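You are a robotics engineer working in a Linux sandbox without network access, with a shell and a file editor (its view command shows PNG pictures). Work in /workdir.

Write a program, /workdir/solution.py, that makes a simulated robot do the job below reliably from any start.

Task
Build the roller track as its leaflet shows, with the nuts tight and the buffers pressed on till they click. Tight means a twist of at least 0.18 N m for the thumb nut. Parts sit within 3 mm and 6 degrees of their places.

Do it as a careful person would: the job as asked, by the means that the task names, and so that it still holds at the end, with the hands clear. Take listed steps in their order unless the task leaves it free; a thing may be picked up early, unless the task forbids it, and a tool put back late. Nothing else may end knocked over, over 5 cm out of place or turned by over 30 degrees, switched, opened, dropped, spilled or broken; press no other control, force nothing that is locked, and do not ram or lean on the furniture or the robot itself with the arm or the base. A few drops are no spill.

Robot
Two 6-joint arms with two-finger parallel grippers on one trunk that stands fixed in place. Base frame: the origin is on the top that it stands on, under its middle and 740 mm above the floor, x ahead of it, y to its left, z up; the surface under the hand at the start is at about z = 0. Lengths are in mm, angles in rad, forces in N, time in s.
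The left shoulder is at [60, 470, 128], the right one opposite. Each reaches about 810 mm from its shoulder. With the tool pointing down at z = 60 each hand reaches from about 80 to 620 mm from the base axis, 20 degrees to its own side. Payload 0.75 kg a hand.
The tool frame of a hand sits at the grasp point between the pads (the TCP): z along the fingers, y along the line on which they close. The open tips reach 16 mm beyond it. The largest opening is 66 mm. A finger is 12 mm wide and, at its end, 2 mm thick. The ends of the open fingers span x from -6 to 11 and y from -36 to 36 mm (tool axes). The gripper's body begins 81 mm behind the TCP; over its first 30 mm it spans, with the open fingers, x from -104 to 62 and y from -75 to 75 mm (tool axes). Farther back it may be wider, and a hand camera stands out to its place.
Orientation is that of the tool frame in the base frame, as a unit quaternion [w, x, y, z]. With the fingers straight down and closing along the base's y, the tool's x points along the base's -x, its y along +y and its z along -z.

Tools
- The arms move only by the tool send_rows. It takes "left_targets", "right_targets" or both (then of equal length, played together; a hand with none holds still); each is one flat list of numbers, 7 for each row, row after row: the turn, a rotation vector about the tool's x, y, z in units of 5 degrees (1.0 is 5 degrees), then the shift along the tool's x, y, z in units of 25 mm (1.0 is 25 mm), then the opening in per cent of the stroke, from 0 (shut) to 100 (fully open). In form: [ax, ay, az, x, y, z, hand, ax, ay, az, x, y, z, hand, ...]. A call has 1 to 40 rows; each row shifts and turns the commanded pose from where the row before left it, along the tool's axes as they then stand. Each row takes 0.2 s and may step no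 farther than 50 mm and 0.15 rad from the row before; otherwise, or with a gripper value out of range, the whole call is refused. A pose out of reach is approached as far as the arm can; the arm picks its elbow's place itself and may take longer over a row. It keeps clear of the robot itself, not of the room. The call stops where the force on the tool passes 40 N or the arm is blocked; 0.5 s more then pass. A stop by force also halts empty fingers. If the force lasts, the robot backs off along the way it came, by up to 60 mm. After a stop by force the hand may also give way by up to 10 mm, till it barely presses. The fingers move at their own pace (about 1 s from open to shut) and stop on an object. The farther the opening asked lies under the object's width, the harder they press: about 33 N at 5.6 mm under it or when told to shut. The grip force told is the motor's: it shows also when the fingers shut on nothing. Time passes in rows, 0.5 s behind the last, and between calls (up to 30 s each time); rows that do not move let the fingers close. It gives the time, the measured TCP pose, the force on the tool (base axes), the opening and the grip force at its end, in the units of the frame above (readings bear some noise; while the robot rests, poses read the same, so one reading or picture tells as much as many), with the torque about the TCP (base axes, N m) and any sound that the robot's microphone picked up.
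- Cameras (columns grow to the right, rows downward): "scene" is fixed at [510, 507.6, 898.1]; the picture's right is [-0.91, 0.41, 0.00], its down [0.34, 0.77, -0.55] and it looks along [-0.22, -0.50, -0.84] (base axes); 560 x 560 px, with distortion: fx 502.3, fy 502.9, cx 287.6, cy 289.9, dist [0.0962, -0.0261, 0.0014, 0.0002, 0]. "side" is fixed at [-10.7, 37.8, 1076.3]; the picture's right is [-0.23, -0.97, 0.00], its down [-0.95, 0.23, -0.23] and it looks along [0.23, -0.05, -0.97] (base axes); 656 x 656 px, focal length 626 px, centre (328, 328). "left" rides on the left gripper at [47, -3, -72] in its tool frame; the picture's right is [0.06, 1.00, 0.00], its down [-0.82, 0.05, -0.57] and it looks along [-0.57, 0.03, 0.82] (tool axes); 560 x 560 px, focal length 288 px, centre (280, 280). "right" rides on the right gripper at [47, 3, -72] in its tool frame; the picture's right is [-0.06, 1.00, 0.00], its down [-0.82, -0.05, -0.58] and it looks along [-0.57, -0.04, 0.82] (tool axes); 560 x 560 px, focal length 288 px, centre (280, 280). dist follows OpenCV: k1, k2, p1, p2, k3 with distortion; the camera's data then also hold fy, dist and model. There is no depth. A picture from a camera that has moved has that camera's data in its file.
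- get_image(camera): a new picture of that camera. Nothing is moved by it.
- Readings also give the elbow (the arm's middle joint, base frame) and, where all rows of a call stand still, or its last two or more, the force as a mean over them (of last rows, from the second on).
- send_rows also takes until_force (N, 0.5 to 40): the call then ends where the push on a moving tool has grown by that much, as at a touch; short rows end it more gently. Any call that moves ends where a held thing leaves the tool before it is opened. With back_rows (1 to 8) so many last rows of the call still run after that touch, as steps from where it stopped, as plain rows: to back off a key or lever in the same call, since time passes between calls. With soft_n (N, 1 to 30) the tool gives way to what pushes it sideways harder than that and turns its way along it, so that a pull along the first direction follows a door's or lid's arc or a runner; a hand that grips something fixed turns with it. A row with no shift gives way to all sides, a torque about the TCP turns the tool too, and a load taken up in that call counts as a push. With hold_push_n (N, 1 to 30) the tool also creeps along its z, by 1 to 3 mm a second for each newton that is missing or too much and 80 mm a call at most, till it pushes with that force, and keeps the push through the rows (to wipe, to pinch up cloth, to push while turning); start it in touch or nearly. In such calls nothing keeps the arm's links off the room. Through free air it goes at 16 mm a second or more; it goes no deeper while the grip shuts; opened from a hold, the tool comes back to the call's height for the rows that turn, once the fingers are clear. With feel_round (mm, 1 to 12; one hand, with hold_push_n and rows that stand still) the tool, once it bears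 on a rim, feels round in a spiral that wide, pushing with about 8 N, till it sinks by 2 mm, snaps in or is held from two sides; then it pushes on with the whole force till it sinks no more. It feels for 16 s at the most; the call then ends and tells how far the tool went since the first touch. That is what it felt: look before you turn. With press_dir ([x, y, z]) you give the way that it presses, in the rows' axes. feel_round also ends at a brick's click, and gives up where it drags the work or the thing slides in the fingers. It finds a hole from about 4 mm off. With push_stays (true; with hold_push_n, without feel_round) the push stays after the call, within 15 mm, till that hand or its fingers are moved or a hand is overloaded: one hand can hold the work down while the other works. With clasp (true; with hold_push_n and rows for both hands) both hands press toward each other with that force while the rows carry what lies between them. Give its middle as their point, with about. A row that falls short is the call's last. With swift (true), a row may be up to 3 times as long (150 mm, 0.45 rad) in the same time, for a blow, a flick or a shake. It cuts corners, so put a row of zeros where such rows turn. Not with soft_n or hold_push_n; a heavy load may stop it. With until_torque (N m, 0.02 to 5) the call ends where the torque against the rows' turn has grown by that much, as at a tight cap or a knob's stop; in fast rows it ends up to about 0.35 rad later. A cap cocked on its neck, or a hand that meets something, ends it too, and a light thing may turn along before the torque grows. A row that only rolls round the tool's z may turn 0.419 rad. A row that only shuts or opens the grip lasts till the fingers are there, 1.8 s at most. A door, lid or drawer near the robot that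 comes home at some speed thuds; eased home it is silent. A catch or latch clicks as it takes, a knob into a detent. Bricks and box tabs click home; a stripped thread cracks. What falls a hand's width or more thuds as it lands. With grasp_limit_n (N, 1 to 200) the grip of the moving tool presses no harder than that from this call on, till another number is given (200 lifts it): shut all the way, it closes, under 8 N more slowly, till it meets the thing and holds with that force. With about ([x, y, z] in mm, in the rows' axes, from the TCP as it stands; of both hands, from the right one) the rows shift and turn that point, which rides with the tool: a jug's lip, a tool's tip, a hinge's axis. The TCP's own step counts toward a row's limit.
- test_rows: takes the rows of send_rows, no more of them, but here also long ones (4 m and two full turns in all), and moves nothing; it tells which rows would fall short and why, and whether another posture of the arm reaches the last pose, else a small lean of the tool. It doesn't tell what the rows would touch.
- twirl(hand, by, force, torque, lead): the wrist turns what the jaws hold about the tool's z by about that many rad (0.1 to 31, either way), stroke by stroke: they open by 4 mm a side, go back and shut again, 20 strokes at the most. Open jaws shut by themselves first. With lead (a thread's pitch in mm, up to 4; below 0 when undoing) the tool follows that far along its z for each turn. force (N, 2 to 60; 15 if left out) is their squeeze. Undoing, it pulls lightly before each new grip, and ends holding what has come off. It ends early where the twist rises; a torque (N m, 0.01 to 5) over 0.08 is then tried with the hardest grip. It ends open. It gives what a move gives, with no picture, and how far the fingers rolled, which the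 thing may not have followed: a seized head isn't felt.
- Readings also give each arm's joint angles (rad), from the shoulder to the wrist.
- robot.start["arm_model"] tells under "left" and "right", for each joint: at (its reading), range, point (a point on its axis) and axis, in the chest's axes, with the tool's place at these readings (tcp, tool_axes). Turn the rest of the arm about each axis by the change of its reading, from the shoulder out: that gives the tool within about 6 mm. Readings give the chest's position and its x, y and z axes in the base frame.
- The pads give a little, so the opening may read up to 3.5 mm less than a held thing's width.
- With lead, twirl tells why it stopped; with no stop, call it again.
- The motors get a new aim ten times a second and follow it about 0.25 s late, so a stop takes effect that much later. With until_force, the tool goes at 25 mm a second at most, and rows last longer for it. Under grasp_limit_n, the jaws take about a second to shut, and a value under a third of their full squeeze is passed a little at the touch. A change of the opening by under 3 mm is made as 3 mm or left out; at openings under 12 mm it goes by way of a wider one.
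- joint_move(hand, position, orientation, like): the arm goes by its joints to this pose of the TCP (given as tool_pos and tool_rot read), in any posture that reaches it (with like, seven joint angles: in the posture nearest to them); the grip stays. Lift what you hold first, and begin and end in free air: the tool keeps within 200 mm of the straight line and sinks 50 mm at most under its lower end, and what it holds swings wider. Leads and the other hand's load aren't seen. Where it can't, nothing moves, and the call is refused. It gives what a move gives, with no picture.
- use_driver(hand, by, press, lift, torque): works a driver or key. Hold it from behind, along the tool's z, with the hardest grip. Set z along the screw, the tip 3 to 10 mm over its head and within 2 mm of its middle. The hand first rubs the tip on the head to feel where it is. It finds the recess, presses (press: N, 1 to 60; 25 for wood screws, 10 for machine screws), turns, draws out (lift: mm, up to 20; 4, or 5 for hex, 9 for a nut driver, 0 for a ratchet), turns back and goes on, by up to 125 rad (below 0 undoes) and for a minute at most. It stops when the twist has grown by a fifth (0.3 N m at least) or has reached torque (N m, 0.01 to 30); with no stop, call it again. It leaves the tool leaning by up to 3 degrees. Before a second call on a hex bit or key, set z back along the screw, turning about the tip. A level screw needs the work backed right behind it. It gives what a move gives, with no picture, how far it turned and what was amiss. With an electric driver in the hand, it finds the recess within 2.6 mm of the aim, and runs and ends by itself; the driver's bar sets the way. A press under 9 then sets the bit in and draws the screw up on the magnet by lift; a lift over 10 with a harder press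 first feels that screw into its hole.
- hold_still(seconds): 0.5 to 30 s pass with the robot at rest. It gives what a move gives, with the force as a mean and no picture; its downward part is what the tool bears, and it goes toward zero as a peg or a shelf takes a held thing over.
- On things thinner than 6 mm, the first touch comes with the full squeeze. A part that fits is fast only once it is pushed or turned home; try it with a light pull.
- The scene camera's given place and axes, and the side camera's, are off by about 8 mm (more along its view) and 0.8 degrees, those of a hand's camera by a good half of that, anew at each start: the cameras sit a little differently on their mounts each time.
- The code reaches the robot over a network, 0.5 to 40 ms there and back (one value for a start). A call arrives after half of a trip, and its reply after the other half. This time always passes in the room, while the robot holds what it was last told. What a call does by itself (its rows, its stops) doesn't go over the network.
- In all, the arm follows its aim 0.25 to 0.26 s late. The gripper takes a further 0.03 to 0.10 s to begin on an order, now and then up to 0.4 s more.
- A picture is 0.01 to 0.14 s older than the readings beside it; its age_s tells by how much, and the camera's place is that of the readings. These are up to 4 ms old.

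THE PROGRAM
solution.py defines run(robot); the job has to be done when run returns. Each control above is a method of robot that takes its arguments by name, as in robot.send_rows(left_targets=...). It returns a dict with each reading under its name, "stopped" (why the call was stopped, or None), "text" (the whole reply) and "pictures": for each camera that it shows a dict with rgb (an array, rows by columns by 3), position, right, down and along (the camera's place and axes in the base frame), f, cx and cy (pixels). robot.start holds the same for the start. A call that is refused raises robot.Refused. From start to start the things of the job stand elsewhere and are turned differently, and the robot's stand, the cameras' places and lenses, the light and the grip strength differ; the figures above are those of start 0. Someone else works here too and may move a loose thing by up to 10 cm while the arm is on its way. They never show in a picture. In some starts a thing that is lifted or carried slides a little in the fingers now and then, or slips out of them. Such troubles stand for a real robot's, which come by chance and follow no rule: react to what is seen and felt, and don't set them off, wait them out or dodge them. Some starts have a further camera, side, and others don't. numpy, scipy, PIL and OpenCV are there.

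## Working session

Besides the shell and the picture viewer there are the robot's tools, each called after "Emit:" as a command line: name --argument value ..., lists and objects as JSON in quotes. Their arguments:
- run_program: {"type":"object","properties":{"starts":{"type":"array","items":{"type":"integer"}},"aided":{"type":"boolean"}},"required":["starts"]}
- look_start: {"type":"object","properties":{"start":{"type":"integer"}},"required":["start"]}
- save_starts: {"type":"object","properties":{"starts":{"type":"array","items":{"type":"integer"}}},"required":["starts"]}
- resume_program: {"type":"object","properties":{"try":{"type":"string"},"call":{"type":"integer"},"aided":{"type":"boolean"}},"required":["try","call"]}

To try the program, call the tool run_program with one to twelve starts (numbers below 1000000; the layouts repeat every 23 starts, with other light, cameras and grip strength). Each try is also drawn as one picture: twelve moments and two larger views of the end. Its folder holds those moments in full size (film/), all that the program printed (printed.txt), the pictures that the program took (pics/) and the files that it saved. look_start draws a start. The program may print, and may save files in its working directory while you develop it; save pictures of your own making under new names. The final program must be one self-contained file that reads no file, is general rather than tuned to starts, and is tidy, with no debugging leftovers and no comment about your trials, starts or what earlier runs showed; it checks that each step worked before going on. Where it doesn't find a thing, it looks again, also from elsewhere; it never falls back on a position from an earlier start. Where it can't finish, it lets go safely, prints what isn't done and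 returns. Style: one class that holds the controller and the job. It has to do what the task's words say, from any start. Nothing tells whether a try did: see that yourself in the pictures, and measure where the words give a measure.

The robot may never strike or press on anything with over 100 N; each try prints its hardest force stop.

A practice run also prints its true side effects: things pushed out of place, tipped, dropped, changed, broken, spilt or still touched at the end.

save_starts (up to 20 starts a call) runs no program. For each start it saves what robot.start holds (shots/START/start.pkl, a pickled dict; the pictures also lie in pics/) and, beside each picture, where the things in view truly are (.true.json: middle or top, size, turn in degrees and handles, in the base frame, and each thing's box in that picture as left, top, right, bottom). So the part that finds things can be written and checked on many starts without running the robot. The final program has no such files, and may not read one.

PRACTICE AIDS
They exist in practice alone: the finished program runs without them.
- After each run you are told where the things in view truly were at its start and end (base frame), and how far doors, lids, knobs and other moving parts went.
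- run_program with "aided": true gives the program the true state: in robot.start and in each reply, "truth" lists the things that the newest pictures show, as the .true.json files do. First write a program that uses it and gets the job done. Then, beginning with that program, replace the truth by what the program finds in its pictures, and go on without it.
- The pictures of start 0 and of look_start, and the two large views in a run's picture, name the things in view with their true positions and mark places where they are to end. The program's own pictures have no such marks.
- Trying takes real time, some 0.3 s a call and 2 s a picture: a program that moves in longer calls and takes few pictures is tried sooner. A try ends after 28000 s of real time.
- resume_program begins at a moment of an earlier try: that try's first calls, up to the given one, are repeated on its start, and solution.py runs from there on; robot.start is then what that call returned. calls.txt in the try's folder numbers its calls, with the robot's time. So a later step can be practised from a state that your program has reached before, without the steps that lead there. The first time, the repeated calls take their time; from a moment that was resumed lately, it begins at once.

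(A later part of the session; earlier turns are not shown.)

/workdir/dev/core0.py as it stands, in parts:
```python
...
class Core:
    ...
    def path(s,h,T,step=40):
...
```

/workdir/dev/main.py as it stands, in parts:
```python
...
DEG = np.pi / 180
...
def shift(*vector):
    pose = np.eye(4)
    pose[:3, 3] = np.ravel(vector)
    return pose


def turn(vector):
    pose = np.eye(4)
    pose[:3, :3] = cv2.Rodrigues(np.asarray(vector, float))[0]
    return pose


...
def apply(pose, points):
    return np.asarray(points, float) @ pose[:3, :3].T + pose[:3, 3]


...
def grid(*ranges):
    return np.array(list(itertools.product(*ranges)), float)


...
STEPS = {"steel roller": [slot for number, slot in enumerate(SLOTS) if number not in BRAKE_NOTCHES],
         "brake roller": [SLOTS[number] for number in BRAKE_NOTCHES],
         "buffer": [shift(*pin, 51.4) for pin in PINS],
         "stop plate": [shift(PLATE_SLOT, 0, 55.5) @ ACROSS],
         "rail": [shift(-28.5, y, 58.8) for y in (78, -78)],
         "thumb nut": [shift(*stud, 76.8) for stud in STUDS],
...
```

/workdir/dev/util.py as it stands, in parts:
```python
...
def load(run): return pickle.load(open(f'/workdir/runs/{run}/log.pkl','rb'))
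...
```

View /workdir/runs/033_start207/film.png

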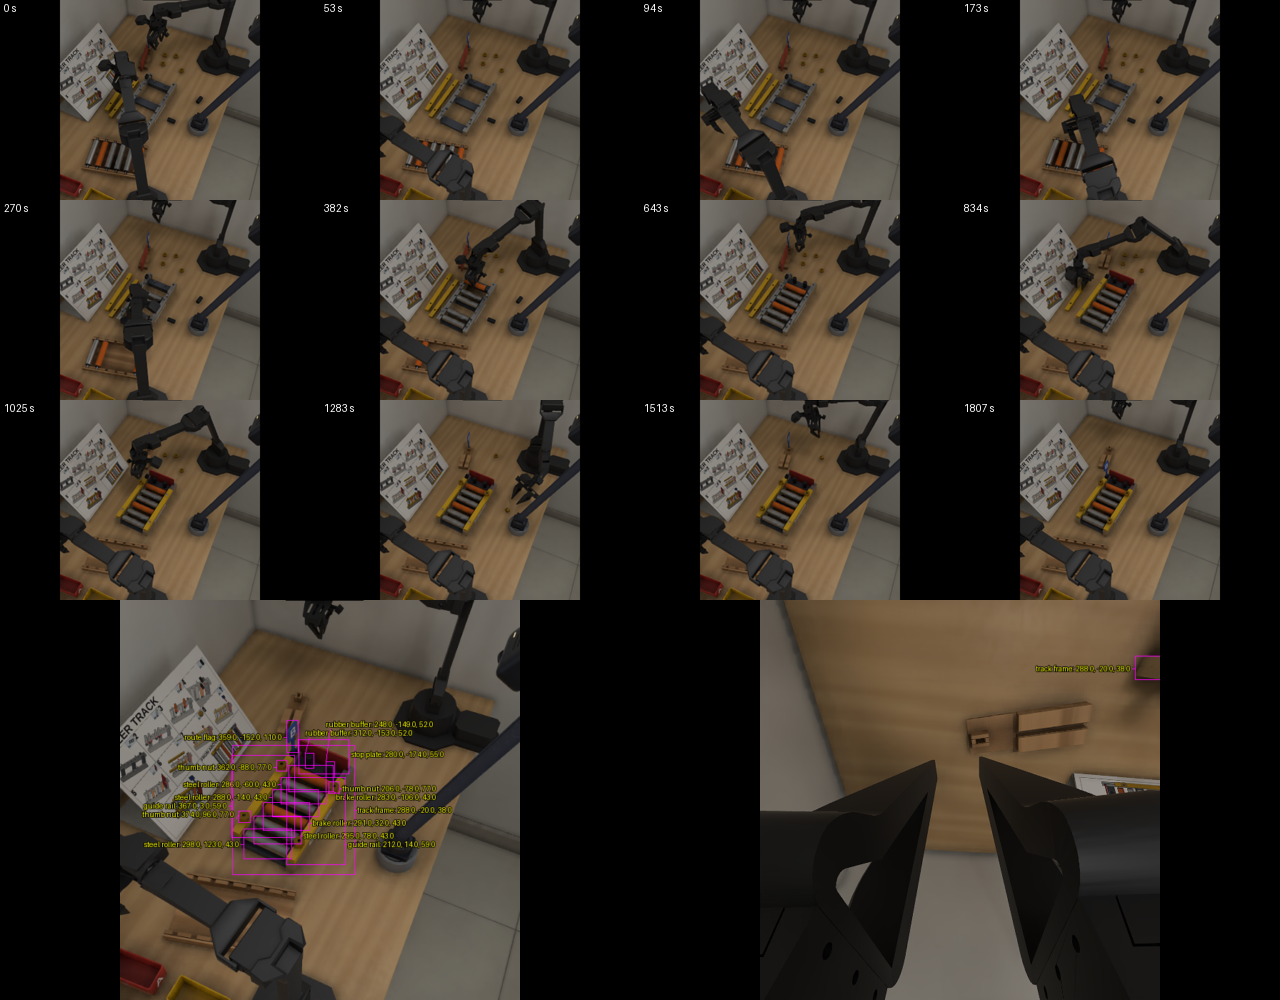

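```bash
cd /workdir/dev; export OMP_NUM_THREADS=1; cat > ends.py <<'E'
"""ends RUN : mosaic of the last film picture round the track"""
import sys,glob,cv2,numpy as np
T=[]
for d in sorted(glob.glob(f'/workdir/runs/{sys.argv[1]}_start*')):
    f=sorted(glob.glob(d+'/film/*.png'))
    if not f: continue
    im=cv2.imread(f[-1]);hsv=cv2.cvtColor(im,cv2.COLOR_BGR2HSV)
    m=(hsv[...,0]>17)&(hsv[...,0]<32)&(hsv[...,1]>170);m[430:]=0;m[:,:130]=0
    ys,xs=np.nonzero(m);cx,cy=int(np.median(xs)),int(np.median(ys))-18
    c=im[cy-115:cy+115,cx-100:cx+100].astype(np.float32);c=np.clip(c*150/np.percentile(c,85),0,255).astype(np.uint8)
    c=cv2.resize(c,None,fx=1.9,fy=1.9,interpolation=cv2.INTER_CUBIC);cv2.putText(c,d[-3:],(5,20),0,.7,(255,255,255),2);T.append(c)
while len(T)%5:T.append(T[0]*0)
cv2.imwrite('/tmp/a.png',np.vstack([np.hstack(T[i:i+5]) for i in range(0,len(T),5)]))
E
python ends.py 033
cat > meas.py <<'E'
"""stdin lines: start fx fy fyaw | 15 x (x y z [yaw]) in the order of the truth list"""
import sys
from main import *
N=['steel roller']*2+['brake roller']+['steel roller']*2+['brake roller']+['rail']*2+['stop plate','flag','buffer','thumb nut','thumb nut','buffer','thumb nut']
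for l in sys.stdin:
    g=[list(map(float,s.split())) for s in l.split(';')];s,x,y,a=g[0];F=shift(x,y,0)@turn(Z*a*DEG);out=[]
    for n,p in zip(N,g[1:]):
        q=apply(inv(F),p[:3]);seat=min(STEPS[n],key=lambda S:norm(S[:3,3]-q))
        ang=abs((p[3]-a-np.arctan2(seat[1,0],seat[0,0])/DEG+45)%90-45) if len(p)>3 else 0
        out.append((norm(q-seat[:3,3]),ang,n))
    print(int(s),len(out),'worst %.1f mm (%s), %.0f deg'%(max(out)[0],max(out)[2],max(o[1] for o in out)))
E
python meas.py <<'E'
203 288 -26 -91;290 117 43 89;287 -21 43 -91;287 26 43 -91;288 -66 43 -91;290 71 43 -91;288 -112 43 89;367 2 59 -91;211 4 59 89;286 -180 55 -1;365 -154 110 -91;255 -157 52;366 -90 77;212 96 77;319 -158 52;210 -88 77
204 246 -82 -88;248 -122 43 -88;242 16 43 -88;250 -168 43 92;243 61 43 92;245 -76 43 -88;245 -31 43 -88;167 -56 59 92;323 -51 59 -88;252 -236 55 -178;329 -207 110 -88;218 -214 52;170 -148 77;326 -143 77;282 -212 52;164 36 77
205 285 -37 -86;286 -78 43 -86;280 61 43 -86;290 -123 43 94;275 106 43 94;283 -31 43 -86;280 15 43 -87;205 -14 59 -87;360 -3 59 -86;295 -191 55 4;371 -159 110 -86;325 -166 52;211 -105 77;366 -95 77;261 -170 52;199 79 77
206 297 -70 -91;297 -111 43 -91;299 27 43 -91;297 -156 43 89;300 73 43 -91;297 -65 43 -91;299 -19 43 89;376 -43 59 -91;219 -41 59 -91;295 -225 55 179;375 -199 110 89;328 -202 52;219 -133 77;221 51 77;264 -201 52;377 49 77
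207 288 -20 -94;286 -60 43 86;295 78 43 -94;283 -106 43 86;298 123 43 86;288 -14 43 -94;291 32 43 -93;367 3 59 -94;212 14 59 -94;280 -174 55 176;359 -152 110 -94;312 -153 52;206 -78 77;374 96 77;248 -149 52;362 -88 77
208 189 -99 -83;194 -139 43 -83;178 -2 43 97;198 -185 43 -83;174 44 43 97;188 -94 43 -83;183 -48 43 -84;109 -80 59 -84;264 -61 59 -83;207 -252 55 -173;282 -216 110 -83;172 -233 52;119 -171 77;98 12 77;236 -226 52;274 -153 77
209 275 -65 -84;279 -105 43 -84;265 32 43 -84;284 -151 43 96;262 78 43 -84;274 -60 43 -84;270 -14 43 96;194 -45 59 96;350 -28 59 -84;292 -219 55 -174;367 -184 110 96;320 -193 52;359 -121 77;185 47 77;256 -199 52;340 63 77
210 293 -59 -91;294 84 43 89;293 -54 43 -91;292 -8 43 -91;293 -99 43 89;294 38 43 -91;292 -146 43 89;371 -31 59 -91;215 -29 59 -91;291 -214 55 179;370 -188 110 89;259 -190 52;370 -124 77;216 62 77;323 -191 52;214 -122 77
211 276 -14 -89;276 -54 43 -89;275 84 43 91;278 -100 43 -89;276 130 43 91;276 -8 43 -89;276 38 43 -90;198 15 59 -89;354 15 59 91;278 -168 55 -179;357 -140 110 -89;246 -145 52;199 -78 77;197 106 77;310 -145 52;355 -76 77
212 208 -32 114;266 -162 43 114;211 -37 43 114;230 -78 43 114;191 5 43 -66;247 -121 43 114;173 47 43 -66;148 -89 59 114;291 -25 59 -66;144 109 55 -156;83 52 110 114;183 102 52;186 -173 77;328 -110 77;125 75 52;111 -5 77
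E
```

```text
203 15 worst 2.0 mm (brake roller), 0 deg
204 15 worst 2.1 mm (steel roller), 0 deg
205 15 worst 1.9 mm (steel roller), 1 deg
206 15 worst 1.6 mm (brake roller), 0 deg
207 15 worst 2.9 mm (stop plate), 1 deg
208 15 worst 2.6 mm (steel roller), 1 deg
209 15 worst 2.0 mm (steel roller), 0 deg
210 15 worst 2.0 mm (brake roller), 0 deg
211 15 worst 2.5 mm (steel roller), 1 deg
212 15 worst 1.5 mm (brake roller), 0 degTraceback (most recent call last):
  File "/workdir/dev/ends.py", line 13, in <module>
    cv2.imwrite('/tmp/a.png',np.vstack([np.hstack(T[i:i+5]) for i in range(0,len(T),5)]))
                                        ~~~~~~~~~^^^^^^^^^^
    return _nx.concatenate(arrs, 1, dtype=dtype, casting=casting)
           ~~~~~~~~~~~~~~~^^^^^^^^^^^^^^^^^^^^^^^^^^^^^^^^^^^^^^^
ValueError: all the input array dimensions except for the concatenation axis must match exactly, but along dimension 0, the array at index 0 has size 437 and the array at index 2 has size 338
```

View /tmp/a.png

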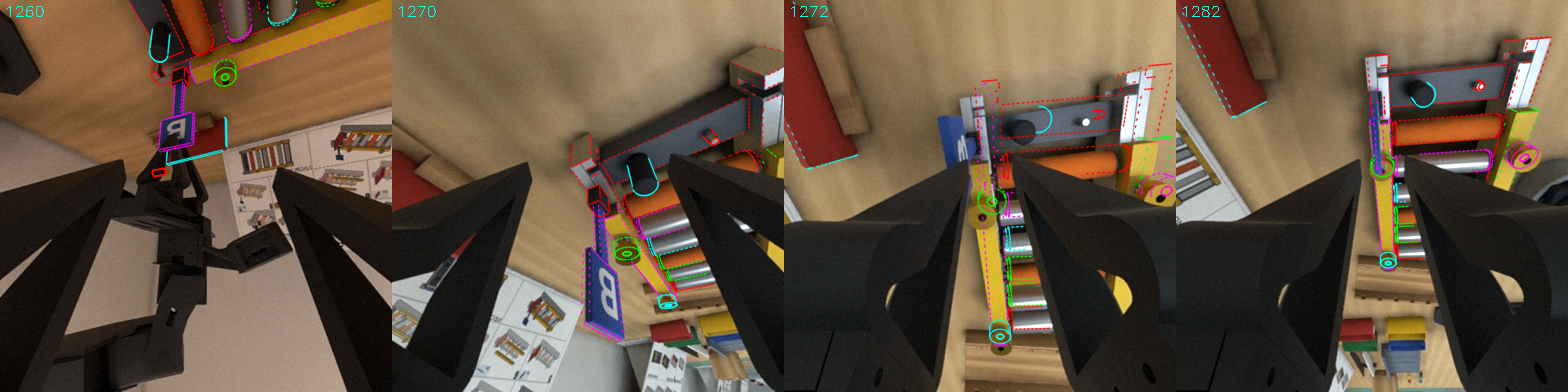

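```bash
cd /workdir/dev; export OMP_NUM_THREADS=1; python - <<'E'
s=open('ends.py').read()
s=s.replace("c=im[cy-115:cy+115,cx-100:cx+100]","c=cv2.getRectSubPix(im,(200,230),(cx,cy))")
open('ends.py','w').write(s)
s=open('meas.py').read()
s=s.replace("F=shift(x,y,0)@turn(Z*a*DEG);out=[]","""out=[]
    F=min((shift(x+u,y+v,0)@turn(Z*(a+w)*DEG) for u,v,w in grid(*[np.linspace(-.5,.5,5)]*3)),key=lambda F:sum(min(norm(S[:3,3]-apply(inv(F),p[:3])) for S in STEPS[n])**2 for n,p in zip(N,g[1:]) if len(p)==3))""")
open('meas.py','w').write(s)
E
python ends.py 033; python meas.py <<'E'
207 288 -20 -94;286 -60 43 86;295 78 43 -94;283 -106 43 86;298 123 43 86;288 -14 43 -94;291 32 43 -93;367 3 59 -94;212 14 59 -94;280 -174 55 176;359 -152 110 -94;312 -153 52;206 -78 77;374 96 77;248 -149 52;362 -88 77
208 189 -99 -83;194 -139 43 -83;178 -2 43 97;198 -185 43 -83;174 44 43 97;188 -94 43 -83;183 -48 43 -84;109 -80 59 -84;264 -61 59 -83;207 -252 55 -173;282 -216 110 -83;172 -233 52;119 -171 77;98 12 77;236 -226 52;274 -153 77
E
```

```text
207 15 worst 1.9 mm (stop plate), 1 deg
208 15 worst 1.1 mm (brake roller), 1 deg
```

View /tmp/a.png

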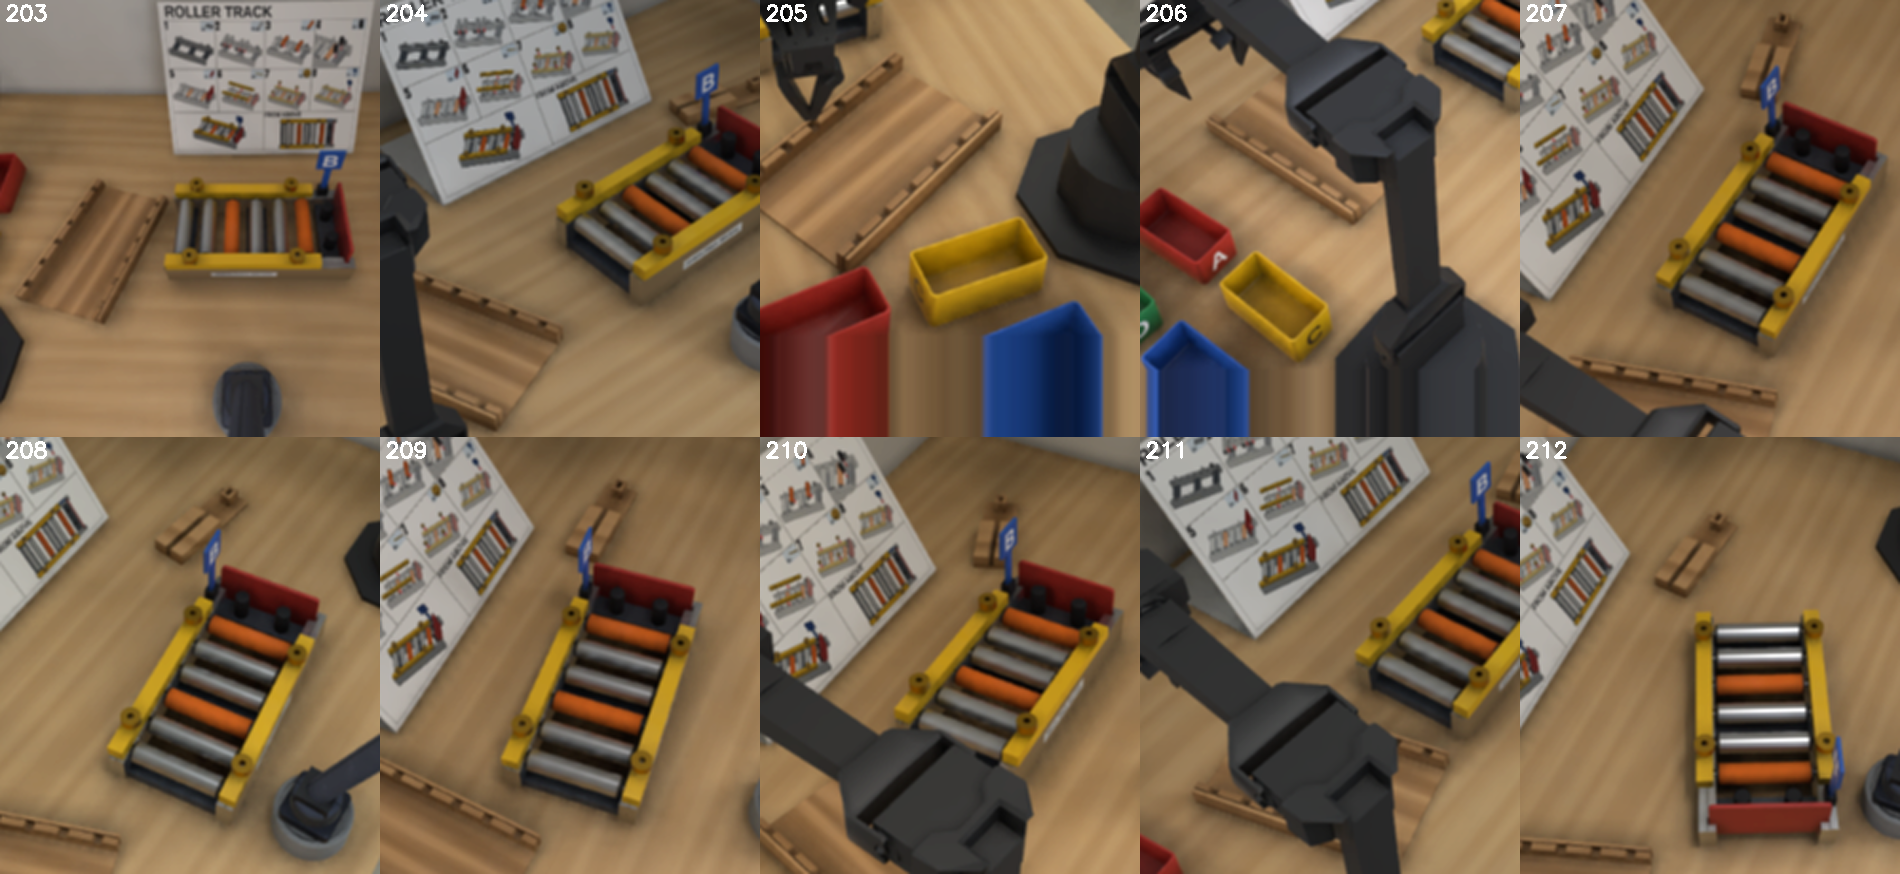

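```bash
cd /workdir/dev; python - <<'E'
s=open('ends.py').read()
s=s.replace("""m=(hsv[...,0]>17)&(hsv[...,0]<32)&(hsv[...,1]>170);m[430:]=0;m[:,:130]=0
    ys,xs=np.nonzero(m);cx,cy=int(np.median(xs)),int(np.median(ys))-18""","""m=(hsv[...,0]>6)&(hsv[...,0]<15)&(hsv[...,1]>205)&(hsv[...,2]>60)
    m=cv2.morphologyEx(m.astype(np.uint8),cv2.MORPH_OPEN,np.ones((4,4),np.uint8))
    cx,cy=cv2.minMaxLoc(cv2.GaussianBlur(m.astype(np.float32),(0,0),45))[3]""").replace("    if not f: continue","    if not f or (sys.argv[2:] and d[-3:] not in sys.argv[2:]): continue")
open('ends.py','w').write(s)
E
python ends.py 033 204 205 206 211
```

```text
(no output)
```

View /tmp/a.png

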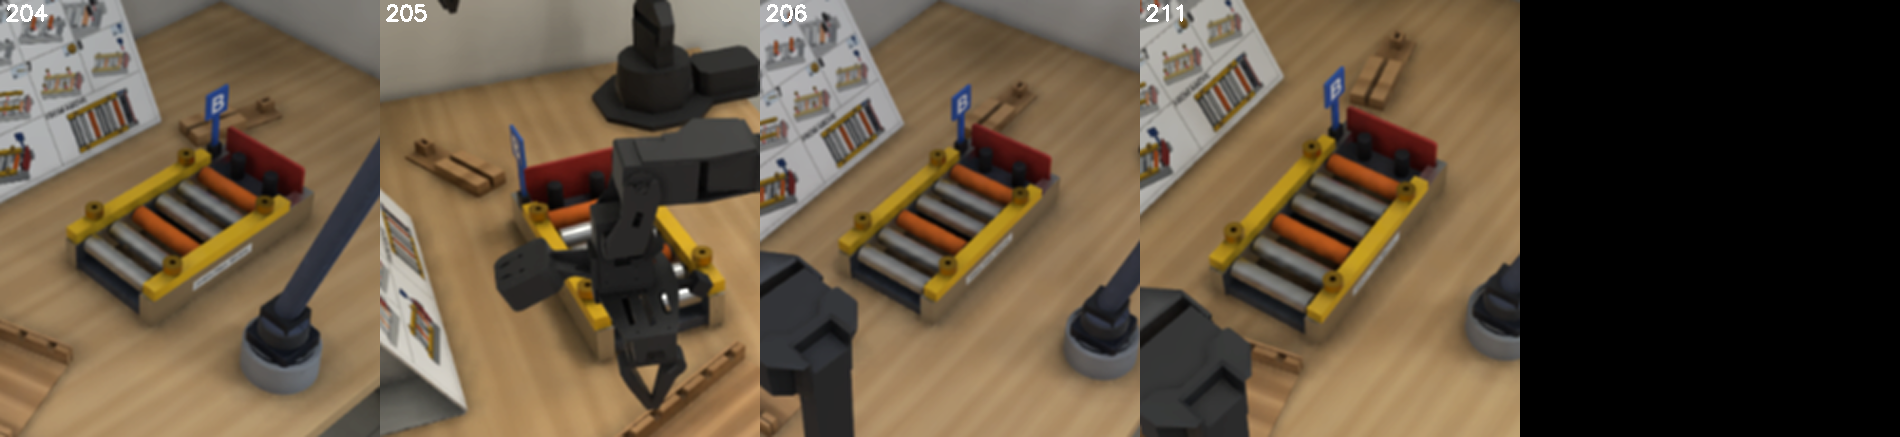

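```bash
cd /workdir/runs; grep -n -i "left the tool\|stopp" 033_start20[678]/calls.txt | cut -c1-200; sed -n 300,304p 033_start208/calls.txt | cut -c1-200
```

```text
300 465.2 s send_rows
301 470.9 s send_rows
302 476.8 s send_rows
303 476.9 s get_image
304 478.6 s send_rows
```

```bash
cd /workdir/dev; cat > gl.py <<'E'
"""gl RUN : the pictures of a run that were taken with wide open fingers after the survey (searches)"""
import sys,glob,json,os,numpy as np
P=sorted(glob.glob(f'/workdir/runs/{sys.argv[1]}/pics/*.json'),key=lambda p:int(os.path.basename(p).split('_')[0]))
print(json.load(open(P[-1])).keys())
for p in P:
    j=json.load(open(p));n=os.path.basename(p)[:-5]
    if int(n.split('_')[0])>100 and j['position'][2]>235: print(n,np.round(j['position']).astype(int).tolist(),end='; ')
E
python gl.py 033_start208; echo; python gl.py 033_start207
```

```text
dict_keys(['position', 'right', 'down', 'along', 'f', 'cx', 'cy', 'age_s'])
101_right [494, -412, 273]; 103_right [412, -429, 300]; 106_right [329, -479, 299]; 108_right [242, -429, 298]; 194_right [166, -149, 304]; 197_left [268, 309, 307]; 412_left [169, -36, 240]; 415_left [169, -36, 240]; 421_left [169, -36, 240]; 430_left [169, -36, 240]; 441_right [167, -145, 297]; 443_right [357, -133, 298]; 573_right [168, -150, 301]; 575_right [193, -395, 302]; 588_right [168, -150, 301]; 590_right [194, -394, 299]; 634_right [168, -145, 299]; 637_left [258, 97, 290]; 1083_right [383, -481, 241]; 1095_right [279, -264, 270]; 1099_right [279, -265, 254]; 1104_right [279, -267, 238]; 
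dict_keys(['position', 'right', 'down', 'along', 'f', 'cx', 'cy', 'age_s'])
101_right [412, -431, 297]; 104_right [329, -483, 298]; 106_right [240, -435, 298]; 123_right [242, -106, 297]; 127_left [215, 308, 298]; 442_right [246, -105, 293]; 444_right [396, -309, 296]; 471_left [213, 36, 239]; 477_left [213, 36, 239]; 484_left [213, 36, 239]; 487_left [213, 36, 239]; 491_left [213, 36, 239]; 494_left [213, 36, 239]; 498_left [213, 36, 239]; 507_left [213, 36, 239]; 517_right [249, -97, 285]; 519_right [341, -112, 285]; 825_right [246, -104, 296]; 828_right [273, -172, 296]; 993_right [250, -104, 292]; 996_right [258, -397, 299]; 1139_right [456, -350, 248]; 1149_right [364, -116, 277]; 1150_left [172, -48, 285]; 1153_right [367, -116, 256]; 1154_left [172, -48, 285]; 1165_right [364, -114, 248]; 1166_left [172, -48, 285]; 1168_right [366, -117, 249]; 1169_left [172, -48, 285]; 1171_right [366, -116, 250]; 1172_left [172, -48, 285]; 1174_right [368, -116, 254]; 1175_left [172, -48, 285]; 1180_right [364, -119, 244]; 1181_left [172, -48, 285]; 1190_left [172, -48, 285]; 
```

```bash
cd /workdir/dev; cat > cs.py <<'E'
"""cs RUN n... : rows of the pictures round each n (3 before, 3 from n on)"""
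import sys,glob,os,cv2,numpy as np
P=sorted(glob.glob(f'/workdir/runs/{sys.argv[1]}/pics/*.png'),key=lambda p:int(os.path.basename(p).split('_')[0]))
N=[int(os.path.basename(p).split('_')[0]) for p in P];R=[]
for n in map(int,sys.argv[2:]):
    i=N.index(n);T=[]
    for p in P[i-3:i+3]:
        c=cv2.resize(cv2.imread(p),(280,280),interpolation=cv2.INTER_AREA);cv2.putText(c,os.path.basename(p)[:-4],(3,14),0,.5,(255,255,0),1);T.append(c)
    R.append(np.hstack(T))
cv2.imwrite('/tmp/a.png',np.vstack(R))
E
python cs.py 033_start208 194 441 573 588 634
```

```text
(no output)
```

View /tmp/a.png

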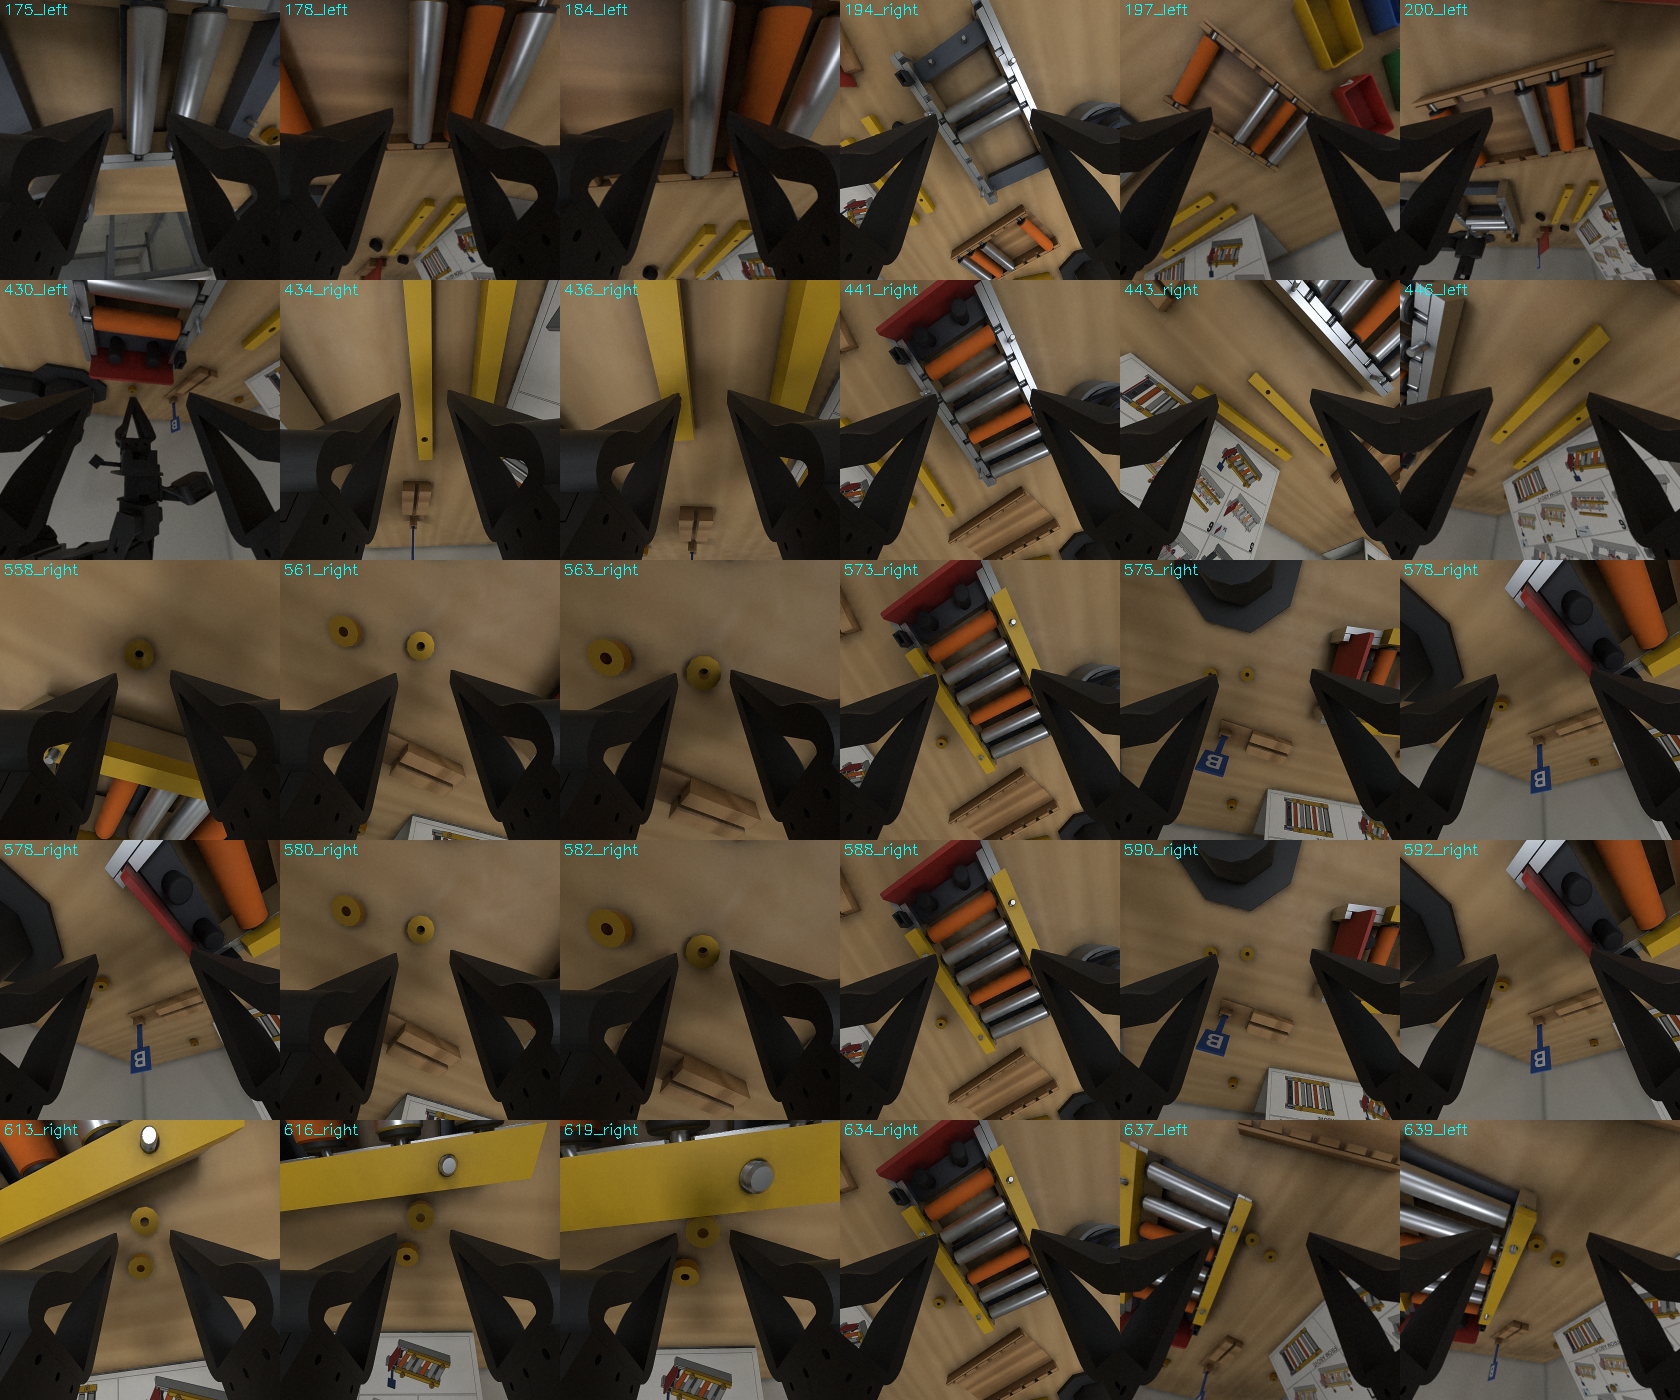

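```bash
cd /workdir/dev; python cs.py 033_start207 123 442 517 825 993
```

```text
(no output)
```

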